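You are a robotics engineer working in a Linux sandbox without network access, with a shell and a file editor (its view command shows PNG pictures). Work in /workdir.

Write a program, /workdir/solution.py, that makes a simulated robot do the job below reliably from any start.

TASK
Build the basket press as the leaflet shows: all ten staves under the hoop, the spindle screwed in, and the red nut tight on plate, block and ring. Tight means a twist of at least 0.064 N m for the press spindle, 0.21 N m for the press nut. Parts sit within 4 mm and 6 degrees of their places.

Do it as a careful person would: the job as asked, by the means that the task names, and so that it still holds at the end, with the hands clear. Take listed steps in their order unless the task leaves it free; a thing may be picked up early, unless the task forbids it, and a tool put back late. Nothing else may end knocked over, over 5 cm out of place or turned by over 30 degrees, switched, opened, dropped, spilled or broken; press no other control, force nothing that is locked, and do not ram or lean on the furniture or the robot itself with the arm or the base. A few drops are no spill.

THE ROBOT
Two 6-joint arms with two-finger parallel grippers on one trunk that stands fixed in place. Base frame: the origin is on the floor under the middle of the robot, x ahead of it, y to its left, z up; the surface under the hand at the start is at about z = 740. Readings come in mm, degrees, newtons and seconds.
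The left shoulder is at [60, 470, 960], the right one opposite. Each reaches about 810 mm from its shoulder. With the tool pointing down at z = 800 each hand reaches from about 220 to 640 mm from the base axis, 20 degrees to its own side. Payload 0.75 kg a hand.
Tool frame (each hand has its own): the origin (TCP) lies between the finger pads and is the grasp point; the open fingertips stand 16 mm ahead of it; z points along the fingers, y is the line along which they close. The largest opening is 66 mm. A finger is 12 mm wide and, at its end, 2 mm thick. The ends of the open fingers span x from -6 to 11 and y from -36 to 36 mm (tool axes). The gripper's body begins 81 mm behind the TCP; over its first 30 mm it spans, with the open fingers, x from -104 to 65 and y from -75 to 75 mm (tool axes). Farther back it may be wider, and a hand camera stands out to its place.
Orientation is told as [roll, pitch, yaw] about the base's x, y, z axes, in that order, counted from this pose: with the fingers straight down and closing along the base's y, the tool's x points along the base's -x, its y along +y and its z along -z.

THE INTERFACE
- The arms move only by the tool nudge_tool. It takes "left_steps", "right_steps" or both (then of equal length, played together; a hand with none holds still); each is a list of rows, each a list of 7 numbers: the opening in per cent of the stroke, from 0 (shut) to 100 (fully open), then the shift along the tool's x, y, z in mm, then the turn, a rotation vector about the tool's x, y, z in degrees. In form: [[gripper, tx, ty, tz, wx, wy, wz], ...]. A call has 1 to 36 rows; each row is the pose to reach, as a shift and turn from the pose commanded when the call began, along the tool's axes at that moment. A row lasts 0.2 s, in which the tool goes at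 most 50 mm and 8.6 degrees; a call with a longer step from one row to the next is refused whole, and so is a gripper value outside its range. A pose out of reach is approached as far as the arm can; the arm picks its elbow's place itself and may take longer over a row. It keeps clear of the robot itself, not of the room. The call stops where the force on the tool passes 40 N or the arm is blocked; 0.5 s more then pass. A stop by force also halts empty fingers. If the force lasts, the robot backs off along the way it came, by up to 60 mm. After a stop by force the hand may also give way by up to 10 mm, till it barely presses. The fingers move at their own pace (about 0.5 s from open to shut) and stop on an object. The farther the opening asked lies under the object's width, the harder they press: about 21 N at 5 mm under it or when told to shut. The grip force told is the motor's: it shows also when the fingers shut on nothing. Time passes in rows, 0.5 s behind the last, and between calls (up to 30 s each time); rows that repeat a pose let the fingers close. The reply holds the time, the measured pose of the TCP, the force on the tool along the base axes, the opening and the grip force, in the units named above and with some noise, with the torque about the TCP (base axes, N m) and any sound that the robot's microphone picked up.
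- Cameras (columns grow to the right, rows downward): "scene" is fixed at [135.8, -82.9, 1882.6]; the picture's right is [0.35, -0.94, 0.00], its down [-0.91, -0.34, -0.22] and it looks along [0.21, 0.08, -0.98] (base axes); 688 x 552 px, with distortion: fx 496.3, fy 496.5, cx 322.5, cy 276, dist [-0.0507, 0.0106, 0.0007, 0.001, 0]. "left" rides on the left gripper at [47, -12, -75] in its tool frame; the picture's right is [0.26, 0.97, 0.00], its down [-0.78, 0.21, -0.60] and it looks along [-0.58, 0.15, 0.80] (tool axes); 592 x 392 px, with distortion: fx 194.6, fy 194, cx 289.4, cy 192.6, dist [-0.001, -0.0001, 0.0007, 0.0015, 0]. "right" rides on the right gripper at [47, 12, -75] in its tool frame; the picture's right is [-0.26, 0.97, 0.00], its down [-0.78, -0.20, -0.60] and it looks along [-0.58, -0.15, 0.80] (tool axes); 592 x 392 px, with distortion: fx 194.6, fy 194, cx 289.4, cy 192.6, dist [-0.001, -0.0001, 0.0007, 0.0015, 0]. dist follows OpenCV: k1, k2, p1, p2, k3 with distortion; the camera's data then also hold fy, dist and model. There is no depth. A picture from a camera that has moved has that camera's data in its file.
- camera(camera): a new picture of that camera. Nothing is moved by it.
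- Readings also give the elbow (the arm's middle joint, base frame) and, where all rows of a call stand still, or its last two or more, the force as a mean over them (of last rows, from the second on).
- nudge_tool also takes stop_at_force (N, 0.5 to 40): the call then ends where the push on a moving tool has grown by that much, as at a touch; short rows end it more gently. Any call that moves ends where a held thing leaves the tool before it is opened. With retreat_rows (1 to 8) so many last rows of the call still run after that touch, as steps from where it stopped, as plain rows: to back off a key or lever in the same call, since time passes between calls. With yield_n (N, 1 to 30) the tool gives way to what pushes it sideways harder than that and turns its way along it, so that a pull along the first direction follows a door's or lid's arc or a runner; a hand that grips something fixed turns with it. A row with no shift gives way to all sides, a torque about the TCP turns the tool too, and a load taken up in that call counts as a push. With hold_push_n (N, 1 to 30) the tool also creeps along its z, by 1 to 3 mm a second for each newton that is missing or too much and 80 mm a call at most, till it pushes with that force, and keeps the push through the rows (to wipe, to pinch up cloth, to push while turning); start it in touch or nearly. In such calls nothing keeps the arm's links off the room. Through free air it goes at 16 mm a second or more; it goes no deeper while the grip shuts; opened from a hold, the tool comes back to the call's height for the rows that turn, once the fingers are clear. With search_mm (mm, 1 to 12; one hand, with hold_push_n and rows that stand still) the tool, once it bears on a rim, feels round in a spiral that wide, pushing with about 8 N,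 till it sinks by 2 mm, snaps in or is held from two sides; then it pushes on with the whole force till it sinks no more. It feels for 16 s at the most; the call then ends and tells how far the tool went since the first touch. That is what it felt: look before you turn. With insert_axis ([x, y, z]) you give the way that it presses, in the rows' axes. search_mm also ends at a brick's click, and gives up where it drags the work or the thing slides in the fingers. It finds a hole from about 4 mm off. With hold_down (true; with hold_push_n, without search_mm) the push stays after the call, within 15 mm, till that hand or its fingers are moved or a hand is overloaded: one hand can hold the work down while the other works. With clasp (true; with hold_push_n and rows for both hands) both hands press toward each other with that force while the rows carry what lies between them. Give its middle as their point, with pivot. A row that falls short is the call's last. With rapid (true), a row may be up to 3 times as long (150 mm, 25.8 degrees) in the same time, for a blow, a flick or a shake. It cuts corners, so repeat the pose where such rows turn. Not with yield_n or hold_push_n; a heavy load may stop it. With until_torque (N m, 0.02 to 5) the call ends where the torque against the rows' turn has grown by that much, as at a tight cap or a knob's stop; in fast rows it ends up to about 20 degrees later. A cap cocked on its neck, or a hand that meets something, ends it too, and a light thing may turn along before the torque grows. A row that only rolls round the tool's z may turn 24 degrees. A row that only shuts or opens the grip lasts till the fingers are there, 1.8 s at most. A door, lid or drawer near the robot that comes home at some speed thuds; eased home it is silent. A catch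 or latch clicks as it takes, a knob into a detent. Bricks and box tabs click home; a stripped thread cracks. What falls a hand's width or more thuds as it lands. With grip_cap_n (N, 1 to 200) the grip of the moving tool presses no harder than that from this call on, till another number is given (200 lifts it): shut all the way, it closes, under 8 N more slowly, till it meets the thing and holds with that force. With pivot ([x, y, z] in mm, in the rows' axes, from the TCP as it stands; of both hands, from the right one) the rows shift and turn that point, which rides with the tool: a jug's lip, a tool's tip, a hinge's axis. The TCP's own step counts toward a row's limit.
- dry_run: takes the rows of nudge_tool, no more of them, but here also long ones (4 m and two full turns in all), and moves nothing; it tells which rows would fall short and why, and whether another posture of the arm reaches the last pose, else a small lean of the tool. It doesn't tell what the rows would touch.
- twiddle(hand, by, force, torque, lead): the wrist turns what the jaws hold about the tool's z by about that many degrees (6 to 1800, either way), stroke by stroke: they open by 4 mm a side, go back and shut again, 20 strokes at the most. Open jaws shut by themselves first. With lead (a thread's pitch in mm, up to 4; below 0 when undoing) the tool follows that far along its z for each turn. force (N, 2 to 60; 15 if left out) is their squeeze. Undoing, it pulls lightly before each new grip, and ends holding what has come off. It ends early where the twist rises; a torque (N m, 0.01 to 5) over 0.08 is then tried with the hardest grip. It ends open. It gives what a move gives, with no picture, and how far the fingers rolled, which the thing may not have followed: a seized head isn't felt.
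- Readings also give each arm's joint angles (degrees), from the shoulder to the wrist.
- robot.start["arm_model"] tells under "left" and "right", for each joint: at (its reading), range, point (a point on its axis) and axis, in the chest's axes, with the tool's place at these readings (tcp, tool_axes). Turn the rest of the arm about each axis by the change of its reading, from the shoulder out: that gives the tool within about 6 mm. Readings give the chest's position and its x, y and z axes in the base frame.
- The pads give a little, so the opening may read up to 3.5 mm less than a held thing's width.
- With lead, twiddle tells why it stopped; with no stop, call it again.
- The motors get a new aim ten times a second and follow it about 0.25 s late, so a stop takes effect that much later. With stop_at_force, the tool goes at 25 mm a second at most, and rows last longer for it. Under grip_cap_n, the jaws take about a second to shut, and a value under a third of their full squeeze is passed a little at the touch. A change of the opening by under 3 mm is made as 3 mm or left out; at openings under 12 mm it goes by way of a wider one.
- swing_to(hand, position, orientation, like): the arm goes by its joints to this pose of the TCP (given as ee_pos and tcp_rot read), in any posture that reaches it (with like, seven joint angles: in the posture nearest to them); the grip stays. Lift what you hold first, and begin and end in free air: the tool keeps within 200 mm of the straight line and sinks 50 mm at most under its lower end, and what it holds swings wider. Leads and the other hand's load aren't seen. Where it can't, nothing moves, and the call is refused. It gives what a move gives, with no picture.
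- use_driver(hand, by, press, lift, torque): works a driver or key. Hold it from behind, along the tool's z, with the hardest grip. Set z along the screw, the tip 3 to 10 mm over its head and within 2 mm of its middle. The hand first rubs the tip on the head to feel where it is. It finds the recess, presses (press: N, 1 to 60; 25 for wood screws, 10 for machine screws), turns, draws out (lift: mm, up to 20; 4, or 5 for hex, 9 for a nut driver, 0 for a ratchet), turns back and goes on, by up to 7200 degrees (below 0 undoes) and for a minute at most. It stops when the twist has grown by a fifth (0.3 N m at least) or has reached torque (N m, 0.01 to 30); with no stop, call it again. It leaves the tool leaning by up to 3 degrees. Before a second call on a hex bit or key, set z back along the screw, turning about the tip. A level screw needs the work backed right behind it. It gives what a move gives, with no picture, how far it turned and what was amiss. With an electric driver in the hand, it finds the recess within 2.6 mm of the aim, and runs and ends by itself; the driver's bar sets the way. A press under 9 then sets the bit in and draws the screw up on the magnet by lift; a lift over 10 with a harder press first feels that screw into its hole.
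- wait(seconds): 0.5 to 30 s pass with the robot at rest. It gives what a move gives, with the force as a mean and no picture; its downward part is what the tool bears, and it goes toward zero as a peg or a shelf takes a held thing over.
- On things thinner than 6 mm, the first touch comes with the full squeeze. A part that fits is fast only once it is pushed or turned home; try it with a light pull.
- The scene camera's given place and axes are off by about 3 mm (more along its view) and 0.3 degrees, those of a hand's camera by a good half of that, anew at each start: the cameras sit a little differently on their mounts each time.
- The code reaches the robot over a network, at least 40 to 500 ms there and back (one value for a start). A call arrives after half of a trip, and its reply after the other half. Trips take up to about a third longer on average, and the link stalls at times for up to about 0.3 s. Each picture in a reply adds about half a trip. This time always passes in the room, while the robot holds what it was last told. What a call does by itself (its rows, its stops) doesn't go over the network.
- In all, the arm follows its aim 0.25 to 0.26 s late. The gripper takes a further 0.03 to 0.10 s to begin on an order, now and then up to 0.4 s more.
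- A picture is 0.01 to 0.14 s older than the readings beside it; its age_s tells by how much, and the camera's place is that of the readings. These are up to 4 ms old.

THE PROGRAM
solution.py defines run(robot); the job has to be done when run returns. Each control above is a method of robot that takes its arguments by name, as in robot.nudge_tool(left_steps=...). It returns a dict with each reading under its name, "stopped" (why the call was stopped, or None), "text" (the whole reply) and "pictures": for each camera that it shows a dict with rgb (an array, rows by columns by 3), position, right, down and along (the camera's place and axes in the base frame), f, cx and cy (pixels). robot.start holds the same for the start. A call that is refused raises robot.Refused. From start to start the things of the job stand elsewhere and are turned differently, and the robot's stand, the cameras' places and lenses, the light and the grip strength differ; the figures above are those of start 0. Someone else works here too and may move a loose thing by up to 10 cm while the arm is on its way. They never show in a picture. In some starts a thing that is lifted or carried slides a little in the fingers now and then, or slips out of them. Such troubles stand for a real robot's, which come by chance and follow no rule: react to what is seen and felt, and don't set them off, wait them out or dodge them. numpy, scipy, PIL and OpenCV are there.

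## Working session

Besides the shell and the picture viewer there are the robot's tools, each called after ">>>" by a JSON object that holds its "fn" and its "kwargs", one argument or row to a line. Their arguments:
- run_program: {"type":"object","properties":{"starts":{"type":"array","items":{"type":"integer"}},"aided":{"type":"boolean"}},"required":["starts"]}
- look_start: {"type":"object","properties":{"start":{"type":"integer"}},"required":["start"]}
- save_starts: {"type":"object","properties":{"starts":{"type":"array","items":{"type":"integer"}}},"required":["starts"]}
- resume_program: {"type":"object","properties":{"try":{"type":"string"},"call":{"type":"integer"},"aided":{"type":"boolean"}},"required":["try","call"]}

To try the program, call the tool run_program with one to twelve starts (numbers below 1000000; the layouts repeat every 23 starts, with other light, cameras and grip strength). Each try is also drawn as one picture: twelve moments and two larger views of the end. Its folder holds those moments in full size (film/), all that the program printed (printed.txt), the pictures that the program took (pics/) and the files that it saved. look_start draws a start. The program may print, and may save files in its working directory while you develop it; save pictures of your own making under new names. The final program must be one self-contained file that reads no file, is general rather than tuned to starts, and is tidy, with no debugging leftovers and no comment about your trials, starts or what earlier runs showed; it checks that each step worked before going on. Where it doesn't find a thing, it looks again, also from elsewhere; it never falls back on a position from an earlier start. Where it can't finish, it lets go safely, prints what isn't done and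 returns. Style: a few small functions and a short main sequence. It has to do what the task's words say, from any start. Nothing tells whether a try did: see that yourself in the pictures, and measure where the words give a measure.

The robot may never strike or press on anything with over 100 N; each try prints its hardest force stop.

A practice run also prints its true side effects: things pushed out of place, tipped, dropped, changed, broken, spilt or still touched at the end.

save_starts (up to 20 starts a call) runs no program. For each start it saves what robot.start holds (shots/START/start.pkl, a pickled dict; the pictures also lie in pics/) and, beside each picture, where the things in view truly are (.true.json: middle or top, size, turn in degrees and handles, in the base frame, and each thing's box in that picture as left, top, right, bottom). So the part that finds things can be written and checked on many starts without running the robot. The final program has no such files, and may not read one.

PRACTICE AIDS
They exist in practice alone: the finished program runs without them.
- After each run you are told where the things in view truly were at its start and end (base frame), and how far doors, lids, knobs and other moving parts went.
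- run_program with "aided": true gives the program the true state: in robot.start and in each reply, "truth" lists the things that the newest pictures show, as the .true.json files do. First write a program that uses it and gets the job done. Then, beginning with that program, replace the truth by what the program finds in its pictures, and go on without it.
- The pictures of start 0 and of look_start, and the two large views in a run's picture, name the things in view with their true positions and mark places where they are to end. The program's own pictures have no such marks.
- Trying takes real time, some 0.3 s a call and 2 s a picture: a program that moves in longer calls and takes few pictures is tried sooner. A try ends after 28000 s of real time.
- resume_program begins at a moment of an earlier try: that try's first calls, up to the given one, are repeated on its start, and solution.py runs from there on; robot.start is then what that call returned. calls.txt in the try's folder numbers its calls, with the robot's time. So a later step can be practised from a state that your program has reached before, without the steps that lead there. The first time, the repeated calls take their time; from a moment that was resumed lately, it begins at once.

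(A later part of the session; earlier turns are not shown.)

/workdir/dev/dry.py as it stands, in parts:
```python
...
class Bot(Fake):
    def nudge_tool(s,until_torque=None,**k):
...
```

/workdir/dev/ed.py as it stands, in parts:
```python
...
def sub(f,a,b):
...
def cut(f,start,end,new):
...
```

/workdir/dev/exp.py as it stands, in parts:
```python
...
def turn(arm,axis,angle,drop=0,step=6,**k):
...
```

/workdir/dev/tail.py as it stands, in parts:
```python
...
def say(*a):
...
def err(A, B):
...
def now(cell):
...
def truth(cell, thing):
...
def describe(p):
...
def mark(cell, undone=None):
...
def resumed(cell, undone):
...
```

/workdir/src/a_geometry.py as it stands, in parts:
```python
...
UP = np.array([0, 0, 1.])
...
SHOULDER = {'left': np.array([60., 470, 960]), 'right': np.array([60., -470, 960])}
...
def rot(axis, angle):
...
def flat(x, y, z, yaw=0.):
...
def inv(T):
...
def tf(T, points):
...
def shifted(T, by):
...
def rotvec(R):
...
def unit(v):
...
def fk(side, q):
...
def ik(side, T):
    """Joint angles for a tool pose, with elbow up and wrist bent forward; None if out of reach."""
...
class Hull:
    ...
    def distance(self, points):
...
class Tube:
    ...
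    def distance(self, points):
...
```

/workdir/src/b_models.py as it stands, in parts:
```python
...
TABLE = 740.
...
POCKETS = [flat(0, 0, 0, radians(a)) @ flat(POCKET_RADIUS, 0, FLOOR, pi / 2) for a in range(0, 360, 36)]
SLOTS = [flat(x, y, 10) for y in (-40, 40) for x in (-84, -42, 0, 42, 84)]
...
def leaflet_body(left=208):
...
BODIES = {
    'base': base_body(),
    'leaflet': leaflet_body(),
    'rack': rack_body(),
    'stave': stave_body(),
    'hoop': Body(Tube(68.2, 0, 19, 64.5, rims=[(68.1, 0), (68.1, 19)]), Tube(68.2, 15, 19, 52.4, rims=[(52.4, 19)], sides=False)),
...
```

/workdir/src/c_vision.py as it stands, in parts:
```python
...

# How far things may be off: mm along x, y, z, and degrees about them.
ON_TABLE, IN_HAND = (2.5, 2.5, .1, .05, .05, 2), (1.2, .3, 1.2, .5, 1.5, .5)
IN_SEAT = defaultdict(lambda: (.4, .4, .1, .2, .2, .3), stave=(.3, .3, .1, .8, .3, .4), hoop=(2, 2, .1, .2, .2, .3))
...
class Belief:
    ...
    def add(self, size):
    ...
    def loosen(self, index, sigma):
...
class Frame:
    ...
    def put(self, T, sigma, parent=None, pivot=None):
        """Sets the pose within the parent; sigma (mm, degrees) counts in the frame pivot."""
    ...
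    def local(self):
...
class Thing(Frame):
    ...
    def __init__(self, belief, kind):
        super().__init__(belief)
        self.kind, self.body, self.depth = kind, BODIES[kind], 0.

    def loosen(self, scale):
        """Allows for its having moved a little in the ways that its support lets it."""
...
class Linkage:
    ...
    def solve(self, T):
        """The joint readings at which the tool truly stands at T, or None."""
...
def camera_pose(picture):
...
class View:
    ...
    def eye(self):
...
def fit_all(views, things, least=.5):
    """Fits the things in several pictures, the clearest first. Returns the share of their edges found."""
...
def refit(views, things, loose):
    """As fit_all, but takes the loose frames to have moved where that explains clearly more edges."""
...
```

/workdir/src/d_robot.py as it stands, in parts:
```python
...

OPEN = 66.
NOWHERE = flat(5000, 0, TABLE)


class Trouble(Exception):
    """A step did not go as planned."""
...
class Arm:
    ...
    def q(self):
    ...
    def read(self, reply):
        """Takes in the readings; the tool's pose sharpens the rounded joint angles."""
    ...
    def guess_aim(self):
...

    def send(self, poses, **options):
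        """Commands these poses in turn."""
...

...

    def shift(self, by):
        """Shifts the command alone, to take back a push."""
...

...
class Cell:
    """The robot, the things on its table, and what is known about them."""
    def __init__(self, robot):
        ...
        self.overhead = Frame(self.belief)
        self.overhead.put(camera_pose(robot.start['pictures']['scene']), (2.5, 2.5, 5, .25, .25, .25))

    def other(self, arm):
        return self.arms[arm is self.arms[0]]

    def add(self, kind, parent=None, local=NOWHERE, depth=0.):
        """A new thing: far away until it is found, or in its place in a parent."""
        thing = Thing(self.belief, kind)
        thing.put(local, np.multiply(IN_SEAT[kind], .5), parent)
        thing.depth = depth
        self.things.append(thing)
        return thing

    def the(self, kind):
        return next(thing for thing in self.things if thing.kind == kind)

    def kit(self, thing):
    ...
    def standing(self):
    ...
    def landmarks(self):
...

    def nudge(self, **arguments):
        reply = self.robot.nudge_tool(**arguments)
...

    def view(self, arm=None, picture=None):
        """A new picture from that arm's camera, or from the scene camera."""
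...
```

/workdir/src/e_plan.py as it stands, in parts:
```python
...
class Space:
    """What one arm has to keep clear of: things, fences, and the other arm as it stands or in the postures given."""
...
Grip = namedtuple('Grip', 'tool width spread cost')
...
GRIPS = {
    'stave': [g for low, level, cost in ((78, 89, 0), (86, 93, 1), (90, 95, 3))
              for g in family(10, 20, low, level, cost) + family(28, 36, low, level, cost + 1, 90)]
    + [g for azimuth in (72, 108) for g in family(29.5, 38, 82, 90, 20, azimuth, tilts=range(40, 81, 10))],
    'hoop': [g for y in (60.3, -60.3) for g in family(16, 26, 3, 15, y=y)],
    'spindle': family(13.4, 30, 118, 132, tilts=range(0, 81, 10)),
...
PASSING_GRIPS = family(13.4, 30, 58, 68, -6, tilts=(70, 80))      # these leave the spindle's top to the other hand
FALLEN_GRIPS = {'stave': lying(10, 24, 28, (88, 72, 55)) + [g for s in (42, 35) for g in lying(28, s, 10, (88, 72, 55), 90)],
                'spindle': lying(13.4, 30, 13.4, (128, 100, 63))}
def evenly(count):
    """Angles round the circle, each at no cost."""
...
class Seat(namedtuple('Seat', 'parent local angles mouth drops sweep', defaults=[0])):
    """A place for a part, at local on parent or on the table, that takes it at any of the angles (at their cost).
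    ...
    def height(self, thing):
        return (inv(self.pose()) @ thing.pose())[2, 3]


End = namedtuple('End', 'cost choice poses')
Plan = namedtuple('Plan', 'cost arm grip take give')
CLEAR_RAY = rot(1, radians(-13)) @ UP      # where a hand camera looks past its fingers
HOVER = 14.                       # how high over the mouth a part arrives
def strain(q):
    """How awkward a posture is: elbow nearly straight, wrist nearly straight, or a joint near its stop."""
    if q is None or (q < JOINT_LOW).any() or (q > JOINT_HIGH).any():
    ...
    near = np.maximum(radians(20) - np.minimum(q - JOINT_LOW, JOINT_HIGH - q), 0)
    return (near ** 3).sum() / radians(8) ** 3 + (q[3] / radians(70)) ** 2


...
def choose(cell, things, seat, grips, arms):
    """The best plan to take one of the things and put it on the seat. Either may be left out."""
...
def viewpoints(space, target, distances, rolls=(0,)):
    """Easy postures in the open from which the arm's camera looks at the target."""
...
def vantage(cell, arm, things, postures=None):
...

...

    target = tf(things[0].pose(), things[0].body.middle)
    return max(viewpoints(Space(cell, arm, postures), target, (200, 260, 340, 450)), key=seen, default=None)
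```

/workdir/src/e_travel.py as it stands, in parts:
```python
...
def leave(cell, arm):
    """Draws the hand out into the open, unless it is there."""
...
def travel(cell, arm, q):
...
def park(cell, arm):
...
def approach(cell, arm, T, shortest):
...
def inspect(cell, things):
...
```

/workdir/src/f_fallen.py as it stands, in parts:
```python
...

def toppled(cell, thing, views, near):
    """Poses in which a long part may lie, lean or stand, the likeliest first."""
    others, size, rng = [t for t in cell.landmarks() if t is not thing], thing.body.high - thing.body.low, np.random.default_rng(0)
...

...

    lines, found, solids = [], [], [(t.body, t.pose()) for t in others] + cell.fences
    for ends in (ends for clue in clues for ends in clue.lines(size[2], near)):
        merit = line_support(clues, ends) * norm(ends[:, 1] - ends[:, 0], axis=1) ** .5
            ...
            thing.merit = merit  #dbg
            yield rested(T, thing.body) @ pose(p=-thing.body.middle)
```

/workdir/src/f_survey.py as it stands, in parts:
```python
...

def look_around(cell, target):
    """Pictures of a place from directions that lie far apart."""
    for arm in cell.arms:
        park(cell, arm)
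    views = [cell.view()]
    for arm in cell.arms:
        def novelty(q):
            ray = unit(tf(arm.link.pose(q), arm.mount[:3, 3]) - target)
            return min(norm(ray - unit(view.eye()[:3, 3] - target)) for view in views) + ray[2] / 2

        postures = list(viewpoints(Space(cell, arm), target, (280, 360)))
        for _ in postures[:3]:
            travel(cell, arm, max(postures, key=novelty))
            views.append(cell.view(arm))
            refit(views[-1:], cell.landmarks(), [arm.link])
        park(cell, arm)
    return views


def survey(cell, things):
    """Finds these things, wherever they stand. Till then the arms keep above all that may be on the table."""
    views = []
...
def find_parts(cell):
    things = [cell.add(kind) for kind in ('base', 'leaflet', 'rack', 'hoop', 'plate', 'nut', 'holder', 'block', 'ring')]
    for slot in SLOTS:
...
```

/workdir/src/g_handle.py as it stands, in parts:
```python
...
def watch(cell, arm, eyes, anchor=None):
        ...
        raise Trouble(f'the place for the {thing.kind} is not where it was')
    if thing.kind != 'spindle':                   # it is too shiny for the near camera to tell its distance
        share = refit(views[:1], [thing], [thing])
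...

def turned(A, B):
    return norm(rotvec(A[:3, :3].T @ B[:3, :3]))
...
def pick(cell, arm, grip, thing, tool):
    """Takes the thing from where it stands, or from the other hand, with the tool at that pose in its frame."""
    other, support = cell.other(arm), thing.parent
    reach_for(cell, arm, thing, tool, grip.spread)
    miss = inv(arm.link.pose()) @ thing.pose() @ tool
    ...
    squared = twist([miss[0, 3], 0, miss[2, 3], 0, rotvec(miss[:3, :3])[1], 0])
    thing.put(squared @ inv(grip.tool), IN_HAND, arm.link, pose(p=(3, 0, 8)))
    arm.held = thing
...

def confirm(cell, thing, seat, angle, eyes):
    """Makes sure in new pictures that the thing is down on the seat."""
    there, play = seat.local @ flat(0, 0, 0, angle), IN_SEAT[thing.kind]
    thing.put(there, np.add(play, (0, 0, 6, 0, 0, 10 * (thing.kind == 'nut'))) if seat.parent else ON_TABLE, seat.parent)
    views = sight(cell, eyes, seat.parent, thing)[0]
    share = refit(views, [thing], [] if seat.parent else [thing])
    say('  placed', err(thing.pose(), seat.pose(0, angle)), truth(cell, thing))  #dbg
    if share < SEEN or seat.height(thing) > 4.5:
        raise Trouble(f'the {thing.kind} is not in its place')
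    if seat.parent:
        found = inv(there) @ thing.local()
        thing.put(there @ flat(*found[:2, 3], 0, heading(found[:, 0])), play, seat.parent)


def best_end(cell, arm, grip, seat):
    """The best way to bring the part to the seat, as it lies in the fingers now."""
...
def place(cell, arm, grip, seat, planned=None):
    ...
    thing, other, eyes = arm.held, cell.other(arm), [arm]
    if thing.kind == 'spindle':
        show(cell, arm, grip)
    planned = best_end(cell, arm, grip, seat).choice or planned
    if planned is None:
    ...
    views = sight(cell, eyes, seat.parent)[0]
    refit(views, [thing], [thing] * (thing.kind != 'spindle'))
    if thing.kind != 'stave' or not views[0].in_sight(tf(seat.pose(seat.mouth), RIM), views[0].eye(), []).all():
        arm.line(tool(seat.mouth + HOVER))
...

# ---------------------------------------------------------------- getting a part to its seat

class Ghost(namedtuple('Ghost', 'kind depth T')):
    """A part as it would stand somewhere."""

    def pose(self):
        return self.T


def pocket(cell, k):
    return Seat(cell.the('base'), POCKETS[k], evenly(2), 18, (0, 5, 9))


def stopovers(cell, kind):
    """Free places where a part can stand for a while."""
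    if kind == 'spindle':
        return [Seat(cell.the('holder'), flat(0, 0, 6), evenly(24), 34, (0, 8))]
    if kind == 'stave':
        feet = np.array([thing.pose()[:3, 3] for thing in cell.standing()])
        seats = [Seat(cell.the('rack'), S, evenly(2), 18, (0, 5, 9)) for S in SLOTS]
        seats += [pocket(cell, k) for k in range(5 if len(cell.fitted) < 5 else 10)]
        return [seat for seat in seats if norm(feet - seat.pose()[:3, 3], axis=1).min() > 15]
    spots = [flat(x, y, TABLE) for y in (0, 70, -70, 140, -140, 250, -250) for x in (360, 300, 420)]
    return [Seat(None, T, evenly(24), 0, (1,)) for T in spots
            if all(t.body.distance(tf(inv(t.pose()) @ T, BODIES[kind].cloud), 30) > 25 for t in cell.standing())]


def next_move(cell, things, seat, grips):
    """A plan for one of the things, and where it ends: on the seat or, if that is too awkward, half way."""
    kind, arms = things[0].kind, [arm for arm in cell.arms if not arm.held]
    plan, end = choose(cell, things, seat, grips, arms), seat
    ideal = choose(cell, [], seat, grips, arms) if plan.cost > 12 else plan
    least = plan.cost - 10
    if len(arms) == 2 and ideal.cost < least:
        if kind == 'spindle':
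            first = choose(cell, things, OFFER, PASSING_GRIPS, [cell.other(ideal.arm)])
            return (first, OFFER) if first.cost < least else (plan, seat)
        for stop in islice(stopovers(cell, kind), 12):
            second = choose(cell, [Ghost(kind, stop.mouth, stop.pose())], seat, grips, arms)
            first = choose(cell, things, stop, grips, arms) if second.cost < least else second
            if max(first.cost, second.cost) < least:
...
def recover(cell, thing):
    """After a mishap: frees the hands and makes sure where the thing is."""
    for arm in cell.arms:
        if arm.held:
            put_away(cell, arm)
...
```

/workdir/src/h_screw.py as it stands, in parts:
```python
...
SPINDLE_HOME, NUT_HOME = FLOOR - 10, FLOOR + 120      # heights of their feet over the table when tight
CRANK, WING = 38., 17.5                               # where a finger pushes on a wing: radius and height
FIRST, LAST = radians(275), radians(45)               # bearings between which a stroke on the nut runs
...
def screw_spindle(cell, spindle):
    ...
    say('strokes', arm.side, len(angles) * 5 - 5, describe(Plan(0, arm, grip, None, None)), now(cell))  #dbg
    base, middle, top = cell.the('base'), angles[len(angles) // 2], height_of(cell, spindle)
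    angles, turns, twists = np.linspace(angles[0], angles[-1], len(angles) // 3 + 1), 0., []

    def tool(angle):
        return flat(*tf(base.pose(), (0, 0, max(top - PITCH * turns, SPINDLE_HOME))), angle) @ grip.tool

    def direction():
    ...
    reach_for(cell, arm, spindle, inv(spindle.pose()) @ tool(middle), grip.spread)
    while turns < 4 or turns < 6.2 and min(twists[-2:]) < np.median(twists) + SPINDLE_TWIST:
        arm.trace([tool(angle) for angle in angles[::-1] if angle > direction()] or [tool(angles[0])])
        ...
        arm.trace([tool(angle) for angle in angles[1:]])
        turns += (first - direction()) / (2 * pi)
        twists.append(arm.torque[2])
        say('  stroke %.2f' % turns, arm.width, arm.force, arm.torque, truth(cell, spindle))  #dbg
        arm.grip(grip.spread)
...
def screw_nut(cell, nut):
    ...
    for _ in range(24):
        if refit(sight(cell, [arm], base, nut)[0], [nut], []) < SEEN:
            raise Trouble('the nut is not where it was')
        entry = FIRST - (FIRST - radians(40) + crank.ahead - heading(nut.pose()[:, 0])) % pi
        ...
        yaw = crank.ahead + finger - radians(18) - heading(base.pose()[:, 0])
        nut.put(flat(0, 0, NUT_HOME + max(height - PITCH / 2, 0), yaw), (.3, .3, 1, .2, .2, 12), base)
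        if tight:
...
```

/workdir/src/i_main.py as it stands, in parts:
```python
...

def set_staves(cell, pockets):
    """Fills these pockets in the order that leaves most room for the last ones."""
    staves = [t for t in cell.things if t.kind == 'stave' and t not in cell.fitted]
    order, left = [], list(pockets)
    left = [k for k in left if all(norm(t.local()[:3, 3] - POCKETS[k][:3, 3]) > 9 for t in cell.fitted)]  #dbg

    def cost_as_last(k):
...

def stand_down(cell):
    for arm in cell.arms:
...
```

```bash
cd /workdir && export OMP_NUM_THREADS=1 OPENBLAS_NUM_THREADS=1 && cp -r src /tmp/src_bak_4 && grep -n "options\b" src/d_robot.py | head; grep -n "grip(.*=" src/*.py | head -3; python3 - <<'E'
import sys;sys.path.insert(0,'dev')
from ed import *
# ---- vision
sub('c_vision.py',"self.kind, self.body, self.depth = kind, BODIES[kind], 0.\n",'''self.kind, self.body, self.depth, self.lost_at = kind, BODIES[kind], 0., None

    def middle(self):
        return tf(self.pose(), self.body.middle)

    def upright(self):
        return abs(self.pose()[2, 2]) > .98
''')
s=open('src/c_vision.py').read()
open('src/c_vision.py','w').write(s+'''

def guess(views, thing, places, enough=.72):
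    """Tries the thing at each place (the arguments of put) and leaves it at the first of those that fit best.

    Returns the share of its edges found there.
    """
    belief, best = thing.belief, (-1, (NOWHERE, ON_TABLE), thing.belief.x, thing.belief.P)
    x, P = best[2:]
    tried = []  #dbg
    for place in places:
        belief.x, belief.P = x, P
        thing.put(*place)
        share = fit_all(views, [thing])
        tried.append('%.2f' % share + '*' * int(share > best[0] + .05))  #dbg
        if share > best[0] + .05:
            best = share, place, belief.x, belief.P
        if share > enough:
            break
    thing.put(*best[1])
    belief.x, belief.P = best[2:]
    say('    guess', thing.kind, *tried)  #dbg
    return best[0]
''')
sub('d_robot.py',"NOWHERE = flat(5000, 0, TABLE)\n","")
sub('c_vision.py',"# How far things may be off","NOWHERE = flat(5000, 0, TABLE)\n\n# How far things may be off")
# ---- robot
cut('d_robot.py',"    def send(self","    def shift(self",'''    def send(self, poses):
        """Commands these poses in turn."""
        for i in range(0, len(poses), 36):
            rows = [inv(fk(self.side, self.aim)) @ T for T in poses[i:i + 36]]
            rows = [[self.opening / OPEN * 100, *T[:3, 3].tolist(), *np.degrees(rotvec(T[:3, :3])).round(5).tolist()]
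                    for T in rows]
            reply = self.cell.nudge(self.side, rows)
            self.aim = ik(self.side, poses[i + len(rows) - 1])
            if self.aim is None or reply['stopped'] or 'out of reach' in reply['text']:
                self.guess_aim()
            if self.held and self.width < EMPTY:
                raise Trouble(f'the {self.held.kind} slipped from the fingers')
            if reply['stopped']:
                raise Trouble(reply['stopped'])

    def grip(self, opening):
        self.opening = min(opening, OPEN)
        self.send([fk(self.side, self.aim)] * 3)

''')
sub('d_robot.py',"OPEN = 66.\n","OPEN, EMPTY = 66., 4.             # the widest opening, and one that holds nothing\n")
cut('d_robot.py',"    def nudge(self","    def view(self",'''    def nudge(self, side, rows):
        try:
            reply = self.robot.nudge_tool(**{side + '_steps': rows})
        except self.robot.Refused as refusal:
            raise Trouble(f'a move was refused: {refusal}') from refusal
        for arm in self.arms:
            arm.read(reply)
        return reply

''')
sub('d_robot.py',"        self.overhead.put(camera_pose(robot.start['pictures']['scene']), (2.5, 2.5, 5, .25, .25, .25))\n",'''        self.overhead.put(camera_pose(robot.start['pictures']['scene']), (2.5, 2.5, 5, .25, .25, .25))
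        self.work, self.failed_grips, self.rng = None, [], np.random.default_rng(0)
        for kind in ('base', 'leaflet', 'rack', 'hoop', 'plate', 'nut', 'holder', 'block', 'ring'):
            self.add(kind)
        for slot in SLOTS:
            self.add('stave', self.the('rack'), slot, 18)
        self.add('spindle', self.the('holder'), flat(0, 0, 6), 34)
''')
sub('d_robot.py',"        self.things.append(thing)\n        return thing\n","        self.things.append(thing)\n")
sub('d_robot.py','''    def the(self, kind):
        return next(thing for thing in self.things if thing.kind == kind)
''','''    def every(self, kind):
        return [thing for thing in self.things if thing.kind == kind]

    def the(self, kind):
        return self.every(kind)[0]
''')
# ---- plan
sub('e_plan.py','''wrist nearly straight, or a joint near its stop."""''','''wrist nearly straight, a joint near its stop, or the arm near the trunk."""''')
sub('e_plan.py',"+ (q[3] / radians(70)) ** 2\n","+ (q[3] / radians(70)) ** 2 + (max(abs(q[0]) - radians(70), 0) / radians(2.5)) ** 2\n")
sub('e_plan.py','''        return (inv(self.pose()) @ thing.pose())[2, 3]
''','''        return (inv(self.pose()) @ thing.pose())[2, 3]

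    def under(self, thing):
        """Whether the thing is down on this seat."""
        return norm((inv(self.pose()) @ thing.pose())[:3, 3] * (.6, .6, 1)) < 4.5 and thing.upright()
''')
sub('e_plan.py',"    target = tf(things[0].pose(), things[0].body.middle)\n    return max(viewpoints(Space(cell, arm, postures), target,","    return max(viewpoints(Space(cell, arm, postures), things[0].middle(),")
# ---- survey
cut('f_survey.py',"def look_around(","def survey(",'''def look_around(cell, target):
    """Pictures of a place from directions that lie far apart, never twice the same."""
    for arm in cell.arms:
        park(cell, arm)
    views, target = [cell.view()], target + cell.rng.normal(size=3) * 10
    for arm, count in zip(sorted(cell.arms, key=lambda arm: -norm(target - SHOULDER[arm.side])), (4, 7)):
        def novelty(q):
            ray = unit(tf(arm.link.pose(q), arm.mount[:3, 3]) - target)
            return min(norm(ray - unit(view.eye()[:3, 3] - target)) for view in views) + ray[2] / 2 + cell.rng.random() / 10

        postures = list(viewpoints(Space(cell, arm), target, (260, 340)))
        while postures and len(views) < count:
            postures.sort(key=novelty)
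            travel(cell, arm, postures.pop())
            views.append(cell.view(arm))
            refit(views[-1:], cell.landmarks(), [arm.link])
        park(cell, arm)
    return views


''')
cut('f_survey.py',"    things = [cell.add(kind) for kind in","    for arm in cell.arms:\n        calibrate",'''    survey(cell, [thing for thing in cell.things if thing.parent is None])
    base = cell.the('base')
    cell.fences = [(NEXT_WORKPLACE, flat(0, base.pose()[1, 3], 0)), (leaflet_body(900), cell.the('leaflet').pose())]
''')
# ---- handling
cut('g_handle.py',"    if thing.kind != 'spindle':                   # it is too shiny","def turned(",'''    shiny = thing.kind == 'spindle'               # the near camera cannot tell the distance of shiny steel
    first, second = (views[1:], []) if shiny else (views[:1], views[1:])
    thing.loosen(.3 * shiny)
    if first and refit(first, [thing], [thing]) < SEEN and shows(first, [thing]) >= 25 * shiny:
        swings = [thing.pivot @ pose(rot(1, radians(a))) @ inv(thing.pivot) @ thing.local() for a in (0, 20, -20, 40, -40)]
        if guess(first, thing, [(T, np.multiply(IN_HAND, 7), arm.link, thing.pivot) for T in swings]) < SEEN - .1:
            raise Trouble(f'the {thing.kind} has shifted in the fingers')
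    if second:
        thing.loosen(1)
        refit(second, [thing], [])


''')
sub('g_handle.py',"    other, support = cell.other(arm), thing.parent\n","    other, support, doubt = cell.other(arm), thing.parent, 1 if thing.upright() else 3\n")
sub('g_handle.py',"thing.put(squared @ inv(grip.tool), IN_HAND, arm.link","thing.put(squared @ inv(grip.tool), np.multiply(IN_HAND, doubt), arm.link")
cut('g_handle.py',"def confirm(","def best_end(",'''def confirm(cell, thing, seat, angle, eyes):
    """Makes sure in new pictures that the thing is down on the seat."""
    there, play = seat.local @ flat(0, 0, 0, angle), IN_SEAT[thing.kind] if seat.parent else ON_TABLE
    sigma = np.add(play, (0, 0, 0, 1.5 * (thing.kind == 'stave'), 0, 10 * (thing.kind == 'nut')))
    thing.put(there, sigma, seat.parent)
    views = sight(cell, eyes, seat.parent, thing)[0]
    share = guess(views, thing, [(there, sigma + (0, 0, z, 0, 0, 0), seat.parent) for z in (0, 6)], 1)
    share = share if share > SEEN else refit(views, [thing], [thing])
    say('  placed', err(thing.pose(), seat.pose(0, angle)), truth(cell, thing))  #dbg
    if share < SEEN or not seat.under(thing):
        raise Trouble(f'the {thing.kind} is not in its place')
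    thing.put(shifted(thing.local(), (there - thing.local())[2, 3] * UP), play, seat.parent)


''')
sub('g_handle.py',"    if thing.kind == 'spindle':\n        show(cell, arm, grip)\n","")
sub('g_handle.py',"    refit(views, [thing], [thing] * (thing.kind != 'spindle'))\n","    if refit(views, [thing], [thing] * (thing.kind != 'spindle')) < SEEN - .1 and thing.kind == 'spindle':\n        raise Trouble('the spindle has shifted in the fingers')\n")
cut('g_handle.py',"\n\n# ---------------------------------------------------------------- getting a part",None,'')
open('src/g_install.py','w').write('''# ---------------------------------------------------------------- getting a part to its seat

class Ghost(namedtuple('Ghost', 'kind depth T')):
    """A part as it would stand somewhere."""

    def pose(self):
        return self.T


Work = namedtuple('Work', 'thing seat')


def pocket(cell, k):
    return Seat(cell.the('base'), POCKETS[k], evenly(2), 18, (0, 5, 9))


def table_spots(cell, kind):
    spots = [flat(x, y, TABLE) for y in (0, 70, -70, 140, -140, 250, -250) for x in (360, 300, 420)]
    return [Seat(None, T, evenly(24), 0, (1,)) for T in spots
            if all(t.body.distance(tf(inv(t.pose()) @ T, BODIES[kind].cloud), 30) > 25 for t in cell.standing())]


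def stopovers(cell, kind):
    """Free places where a part can stand for a while."""
    if kind == 'spindle':
        return [Seat(cell.the('holder'), flat(0, 0, 6), evenly(24), 34, (0, 8))]
    if kind == 'stave':
        seats = [Seat(cell.the('rack'), S, evenly(2), 18, (0, 5, 9)) for S in SLOTS]
        seats += [pocket(cell, k) for k in range(5 if len(cell.fitted) < 5 else 10)]
        staves = [t for t in cell.standing() if t.kind == kind]
        return [seat for seat in seats
                if all(t.body.distance(tf(inv(t.pose()) @ seat.pose(), t.body.cloud), 2) > 1 and not seat.under(t) for t in staves)]
    return table_spots(cell, kind)


def next_move(cell, things, seat):
    """A plan for one of the things, and where it ends: on the seat or, if that is too awkward, half way."""
    kind, arms = things[0].kind, [arm for arm in cell.arms if not arm.held]
    grips = GRIPS[kind] + FALLEN_GRIPS.get(kind, []) * (not all(thing.upright() for thing in things))
    grips = [g._replace(cost=g.cost + 6 * sum(g.tool is failed.tool for failed in cell.failed_grips)) for g in grips]
    plan, end = choose(cell, things, seat, grips, arms), seat
    ideal = choose(cell, [], seat, GRIPS[kind], arms) if plan.cost > 12 else plan
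    least = plan.cost - 10
    if len(arms) == 2 and ideal.cost < least:
        if kind == 'spindle' and things[0].upright():
            first = choose(cell, things, OFFER, PASSING_GRIPS, [cell.other(ideal.arm)])
            return (first, OFFER) if first.cost < least else (plan, seat)
        for stop in islice(stopovers(cell, kind), 12):
            second = choose(cell, [Ghost(kind, stop.mouth, stop.pose())], seat, GRIPS[kind], arms)
            first = choose(cell, things, stop, grips, arms) if second.cost < least else second
            if max(first.cost, second.cost) < least:
                plan, end, least = first, stop, max(first.cost, second.cost) - 2
    return plan, end


def plan_move(cell, things, seat):
    """As next_move; a part that has gone astray comes first if it can be got at."""
    astray = [t for t in things if t.parent in (None, cell.the('base'))]
    groups = (astray, 0), ([t for t in things if t not in astray], 25)
    moves = [(*next_move(cell, group, seat), wait) for group, wait in groups if group]
    moves = [move for move in moves if move[0].arm]
    if not moves:
        cell.work = Work((astray or things)[0], seat)
        raise Trouble(f'neither hand can bring the {things[0].kind} to its place')
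    return min(moves, key=lambda move: move[0].cost + move[2])[:2]


def install(cell, kind, seat):
    """Brings a part of that kind onto the seat, unless one stands there."""
    things = [t for t in cell.every(kind) if t not in cell.fitted]
    for _ in range(5):
        for thing in (t for t in things if t.parent is seat.parent and seat.under(t)):
            cell.fitted.append(thing)
            cell.work, cell.failed_grips = None, []
            return
        plan, end = plan_move(cell, things, seat)
        say('plan', kind, describe(plan), 'to', 'seat' if end is seat else end.pose()[:3, 3], now(cell))  #dbg
        (thing, tool), arm = plan.take.choice, plan.arm
        things, cell.work, unsure = [thing], Work(thing, end), kind == 'spindle' or not thing.upright()
        cell.failed_grips.append(plan.grip)
        pick(cell, arm, plan.grip, thing, tool)
        if end is OFFER:
            travel(cell, arm, arm.link.solve(plan.give.poses[0]))
        else:
            if unsure:
                show(cell, arm, plan.grip)
            place(cell, arm, plan.grip, end, plan.give.choice)
        cell.failed_grips.pop()
    raise Trouble(f'the {kind} is not in its place')
''')
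open('src/g_recover.py','w').write('''# ---------------------------------------------------------------- after a mishap

def lose(thing):
    if thing.lost_at is None:
        thing.lost_at = np.r_[thing.middle()[:2], TABLE + 40]
    thing.put(NOWHERE, ON_TABLE)


def let_go(cell, arm):
    """Opens the fingers a little and draws them out. Where a part that they held has got to is not known."""
    if arm.held:
        lose(arm.held)
    arm.held = None
    if arm.opening == 0:
        arm.grip(arm.width + 10)
    leave(cell, arm)


def put_away(cell, arm):
    """Sets down what the hand holds in the easiest free place, or else by feel on the table."""
    thing = arm.held
    grip = Grip(inv(thing.local()), arm.width, min(arm.width + 10, OPEN), 0)

    def effort(seat):
        return best_end(cell, arm, grip, seat).cost + 10 * (seat.parent is cell.the('base'))

    with suppress(Trouble):
        show(cell, arm, grip)
    for seat in sorted(stopovers(cell, thing.kind), key=effort)[:2]:
        with suppress(Trouble):
            if arm.held and arm.width > EMPTY:
                place(cell, arm, grip, seat)
    if arm.held and arm.width > EMPTY:
        end = min((best_end(cell, arm, grip, seat) for seat in table_spots(cell, thing.kind)), key=lambda end: end.cost)
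        if not end.poses:
            raise Trouble(f'no room to put the {thing.kind} down')
        approach(cell, arm, end.poses[1], 12)
        descend(arm, (end.poses[0] @ thing.local())[:3, 3] - 12 * UP, TABLE)


def free_hands(cell):
    for arm in sorted(cell.arms, key=lambda arm: arm.held is not None):
        if arm.held and arm.width > EMPTY and (cell.work.seat is OFFER or not cell.work.seat.under(arm.held)):
            put_away(cell, arm)
        let_go(cell, arm)


def resting_places(cell, thing, seat, views):
    """Where a lost part may be, as arguments of put: in a seat close by, or, if it is long, anyhow."""
    for spot in [seat] + stopovers(cell, thing.kind):
        if spot.parent and norm((spot.pose()[:3, 3] - thing.lost_at)[:2]) < 60:
            for angle in radians(range(0, 180, 20 if thing.kind == 'nut' else 180)):
                thing.depth = spot.mouth
                yield spot.local @ flat(0, 0, 0, angle), np.multiply(IN_SEAT[thing.kind], (1, 1, 5, 3, 1, 20 if thing.kind == 'nut' else 1)), spot.parent
    if thing.kind in FALLEN_GRIPS:
        thing.put(NOWHERE, ON_TABLE)
        for T, flip in product(islice(toppled(cell, thing, views), 6), (0, pi)[:1 + (thing.kind == 'spindle')]):
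            yield T @ pose(rot(0, flip)) @ pose(p=-thing.body.middle), (2.5, 2.5, .5, .3, .3, 2), None, pose(p=T[:3, 3])


def search(cell, thing, seat):
    """Looks for a lost part around the place where it was last, and then around the likeliest place."""
    views, target = [], thing.lost_at
    for needed in (.68, .55):
        views += look_around(cell, target)
        share = guess(views, thing, resting_places(cell, thing, seat, views))
        say('  searched %.2f' % share, thing.parent and thing.parent.kind, thing.middle(), thing.pose()[2, :3], truth(cell, thing))  #dbg
        if share > needed:
            thing.lost_at, thing.depth = None, thing.depth if thing.parent else 0
            return
        target = thing.middle() if share > SEEN else target
        lose(thing)
    if thing.kind not in FALLEN_GRIPS:
        survey(cell, [thing])
        thing.lost_at, thing.depth = None, 0


def recover(cell):
    """Frees the hands, and makes sure where the part in work is and what it stands in."""
    free_hands(cell)
    if cell.work:
        thing, seat = cell.work
        if thing.lost_at is None:
            stand = thing.parent or thing
            views = inspect(cell, [thing, stand])
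            if stand.kind not in ('base', *FALLEN_GRIPS) and refit(views, cell.kit(stand), [stand]) < SEEN + .1:
                survey(cell, [stand])
            elif refit(views, [thing], [thing]) < SEEN + .1:
                lose(thing)
        if thing.lost_at is not None:
            search(cell, thing, seat)
        cell.work = None
''')
sub('f_fallen.py','''def toppled(cell, thing, views, near):
    """Poses in which a long part may lie, lean or stand, the likeliest first."""''','''def toppled(cell, thing, views):
    """Poses of its middle in which a long part that is lost may lie, lean or stand, the likeliest first."""''')
sub('f_fallen.py',"clue.lines(size[2], near)","clue.lines(size[2], thing.lost_at)")
sub('f_fallen.py',"yield rested(T, thing.body) @ pose(p=-thing.body.middle)","yield rested(T, thing.body)")
# ---- screwing
sub('h_screw.py','''    base, middle, top = cell.the('base'), angles[len(angles) // 2], height_of(cell, spindle)
    angles, turns, twists = np.linspace(angles[0], angles[-1], len(angles) // 3 + 1), 0., []

    def tool(angle):
        return flat(*tf(base.pose(), (0, 0, max(top - PITCH * turns, SPINDLE_HOME))), angle) @ grip.tool
''','''    base, middle, due = cell.the('base'), angles[len(angles) // 2], (height_of(cell, spindle) - SPINDLE_HOME) / PITCH
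    angles, twists = np.linspace(angles[0], angles[-1], len(angles) // 3 + 1), []

    def tool(angle):
        return flat(*spindle.pose()[:3, 3], angle) @ grip.tool
''')
sub('h_screw.py',"    while turns < 4 or turns < 6.2 and min(twists[-2:]) < np.median(twists) + SPINDLE_TWIST:","    while not twists or due > .5 or due > -1.7 and min(twists[-2:]) < np.median(twists) + SPINDLE_TWIST:")
sub('h_screw.py',"        turns += (first - direction()) / (2 * pi)\n","        due -= (first - direction()) / (2 * pi)\n        spindle.put(flat(0, 0, SPINDLE_HOME + PITCH * max(due, 0)), IN_SEAT['spindle'], base)\n")
sub('h_screw.py',"say('  stroke %.2f' % turns,","say('  stroke %.2f' % due,")
sub('h_screw.py',"        if refit(sight(cell, [arm], base, nut)[0], [nut], []) < SEEN:\n","        places = [(nut.local() @ flat(0, 0, 0, a), NUT_PLAY, base) for a in radians(range(0, 180, 20))]\n        if guess(sight(cell, [arm], base, nut)[0], nut, places, .65) < SEEN:\n")
sub('h_screw.py',"yaw), (.3, .3, 1, .2, .2, 12), base)","yaw), NUT_PLAY, base)")
sub('h_screw.py',"CRANK, WING =","NUT_PLAY = (.3, .3, 1, .2, .2, 12)                     # how well its place is known after a stroke\nCRANK, WING =")
# ---- main
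sub('i_main.py','''    staves = [t for t in cell.things if t.kind == 'stave' and t not in cell.fitted]
    order, left = [], list(pockets)
    left = [k for k in left if all(norm(t.local()[:3, 3] - POCKETS[k][:3, 3]) > 9 for t in cell.fitted)]  #dbg
''','''    staves = [t for t in cell.every('stave') if t not in cell.fitted]
    order, left = [], [k for k in pockets if not any(map(pocket(cell, k).under, cell.fitted))]
''')
cut('i_main.py',"def stand_down(cell):",None,'''def attempt(cell, step):
    """Does a step, going on with it after a mishap for as long as that gets anywhere. Returns whether it is done."""
    mishaps = []
    while mishaps.count(len(cell.fitted)) < PATIENCE:
        try:
            if mishaps:
                recover(cell)
            STEPS[step](cell)
            return True
        except Trouble as trouble:
            print(f'Trouble with {step}: {trouble}.')
            say('TROUBLE', trouble, mark(cell))  #dbg
            mishaps.append(len(cell.fitted))
    return False


def stand_down(cell):
    """Sets down what is still held and takes the hands away."""
    with suppress(Trouble):
        free_hands(cell)
    for arm in cell.arms:
        with suppress(Trouble):
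            park(cell, arm)


def run(robot):
    cell, undone = Cell(robot), list(STEPS)
    cell, undone = resumed(cell, undone)  #dbg
    say('STEP', undone[0], mark(cell, undone))  #dbg
    while undone and attempt(cell, undone[0]):
        undone.pop(0)
        say('STEP', undone[:1], mark(cell, undone))  #dbg
    stand_down(cell)
    print('Not done: ' + ', '.join(undone) if undone else 'The press is built.')
''')
sub('i_main.py',"def set_staves(","PATIENCE = 6                      # mishaps in a row after which a step is given up\n\n\ndef set_staves(")
E
cat dev/dry.py
```

```text
51:    def send(self, poses, **options):
57:            stopped = self.cell.nudge(**{self.side + '_steps': rows}, **options)
64:    def grip(self, opening, **options):
66:        self.send([fk(self.side, self.aim)] * 3, **options)
"whole job on the kinematic stand-in, with perfect vision: dry.py starts"
import lib,os,time,io
from lib import *
from fake import Fake
from sv import load
os.makedirs('/tmp/fake',exist_ok=True)
WIDTH=lambda:0
class Bot(Fake):
    def nudge_tool(s,until_torque=None,**k):
        r=super().nudge_tool(**k);s.strokes=getattr(s,'strokes',0)+bool(until_torque)
        return r
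def one(n):
    d=f'/tmp/fake/{n}';os.makedirs(d,exist_ok=True);os.chdir(d);lib.OUT.clear();bot=Bot(n)
    sys.modules['lib']=lib
    P=json.load(open('/workdir/dev/places.json'))[str(n)]
    def find(cell,thing,views): thing.put(flat(*P[thing.kind][:2],740,P[thing.kind][2]),ON_TABLE);return True
    lib.find=find;lib.print=lambda *a,**k:print(*a,**k) if k or a[0].startswith('Stopped') else None;lib.refit=lambda *a:1.;lib.mark=lambda *a:''
    def close_on(arm,grip,name): bot.hold=lambda h:grip.width-1 if h==arm.side else bot.w[h];arm.grip(0);bot.hold=lambda h:bot.w[h] if any(a.side==h and (a.held or name=='spindle' and a.cell.undone_[0].startswith('screwing')) for a in arm.cell.arms) or bot.fresh(h) else 0.
    bot.hold=lambda h:0.
    def close_on(arm,grip,name):
        arm.grip(0);bot.w[arm.side]=arm.width=grip.width-1;bot.hold=lambda h:bot.w[h]
    lib.close_on=close_on
    st=lib.start_thread0=getattr(lib,'start_thread0',lib.start_thread)
    def start_thread(cell,arm,seat,angle,*a):
        st(cell,arm,seat,angle,*a);arm.line(seat.pose(0,angle-seat.sweep)@inv(arm.held.local()));return True
    lib.start_thread=start_thread
    sn=lib.screw_nut0=getattr(lib,'screw_nut0',lib.screw_nut);pw=lib.pw0=getattr(lib,'pw0',lib.push_wing)
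    def screw_nut(cell,nut): bot.hold=lambda h:0.;sn(cell,nut)
    lib.screw_nut=screw_nut
    lib.push_wing=lambda crank,nut,*b:pw(crank,nut,*b) or height_of(crank.arm.cell,nut)<NUT_HOME+.1
    t=time.time();lib.run(bot)
    L=open('o.txt').read().split('\n')
    print(n,'calls',bot.n,'cpu %.0f'%(time.time()-t),' '.join(re.sub(r' t=.*','',l[5:]).replace('plan ','').replace(' to seat','').replace('stave ','').replace('POCKET ','#').replace('/d0','').replace('/w10','').replace('/w28','e') for l in [re.sub(r'/z\d+| to \[(\d+)\S* +(-?\d+).*\]',lambda m:'>%s,%s'%m.groups() if m[1] else '',l) for l in L] if l[5:].startswith(('plan','TROUBLE','strokes','crank','POCKET'))),flush=True)
import re
for n in map(int,sys.argv[1:]):
    try: one(n)
    except Exception: traceback.print_exc()
```

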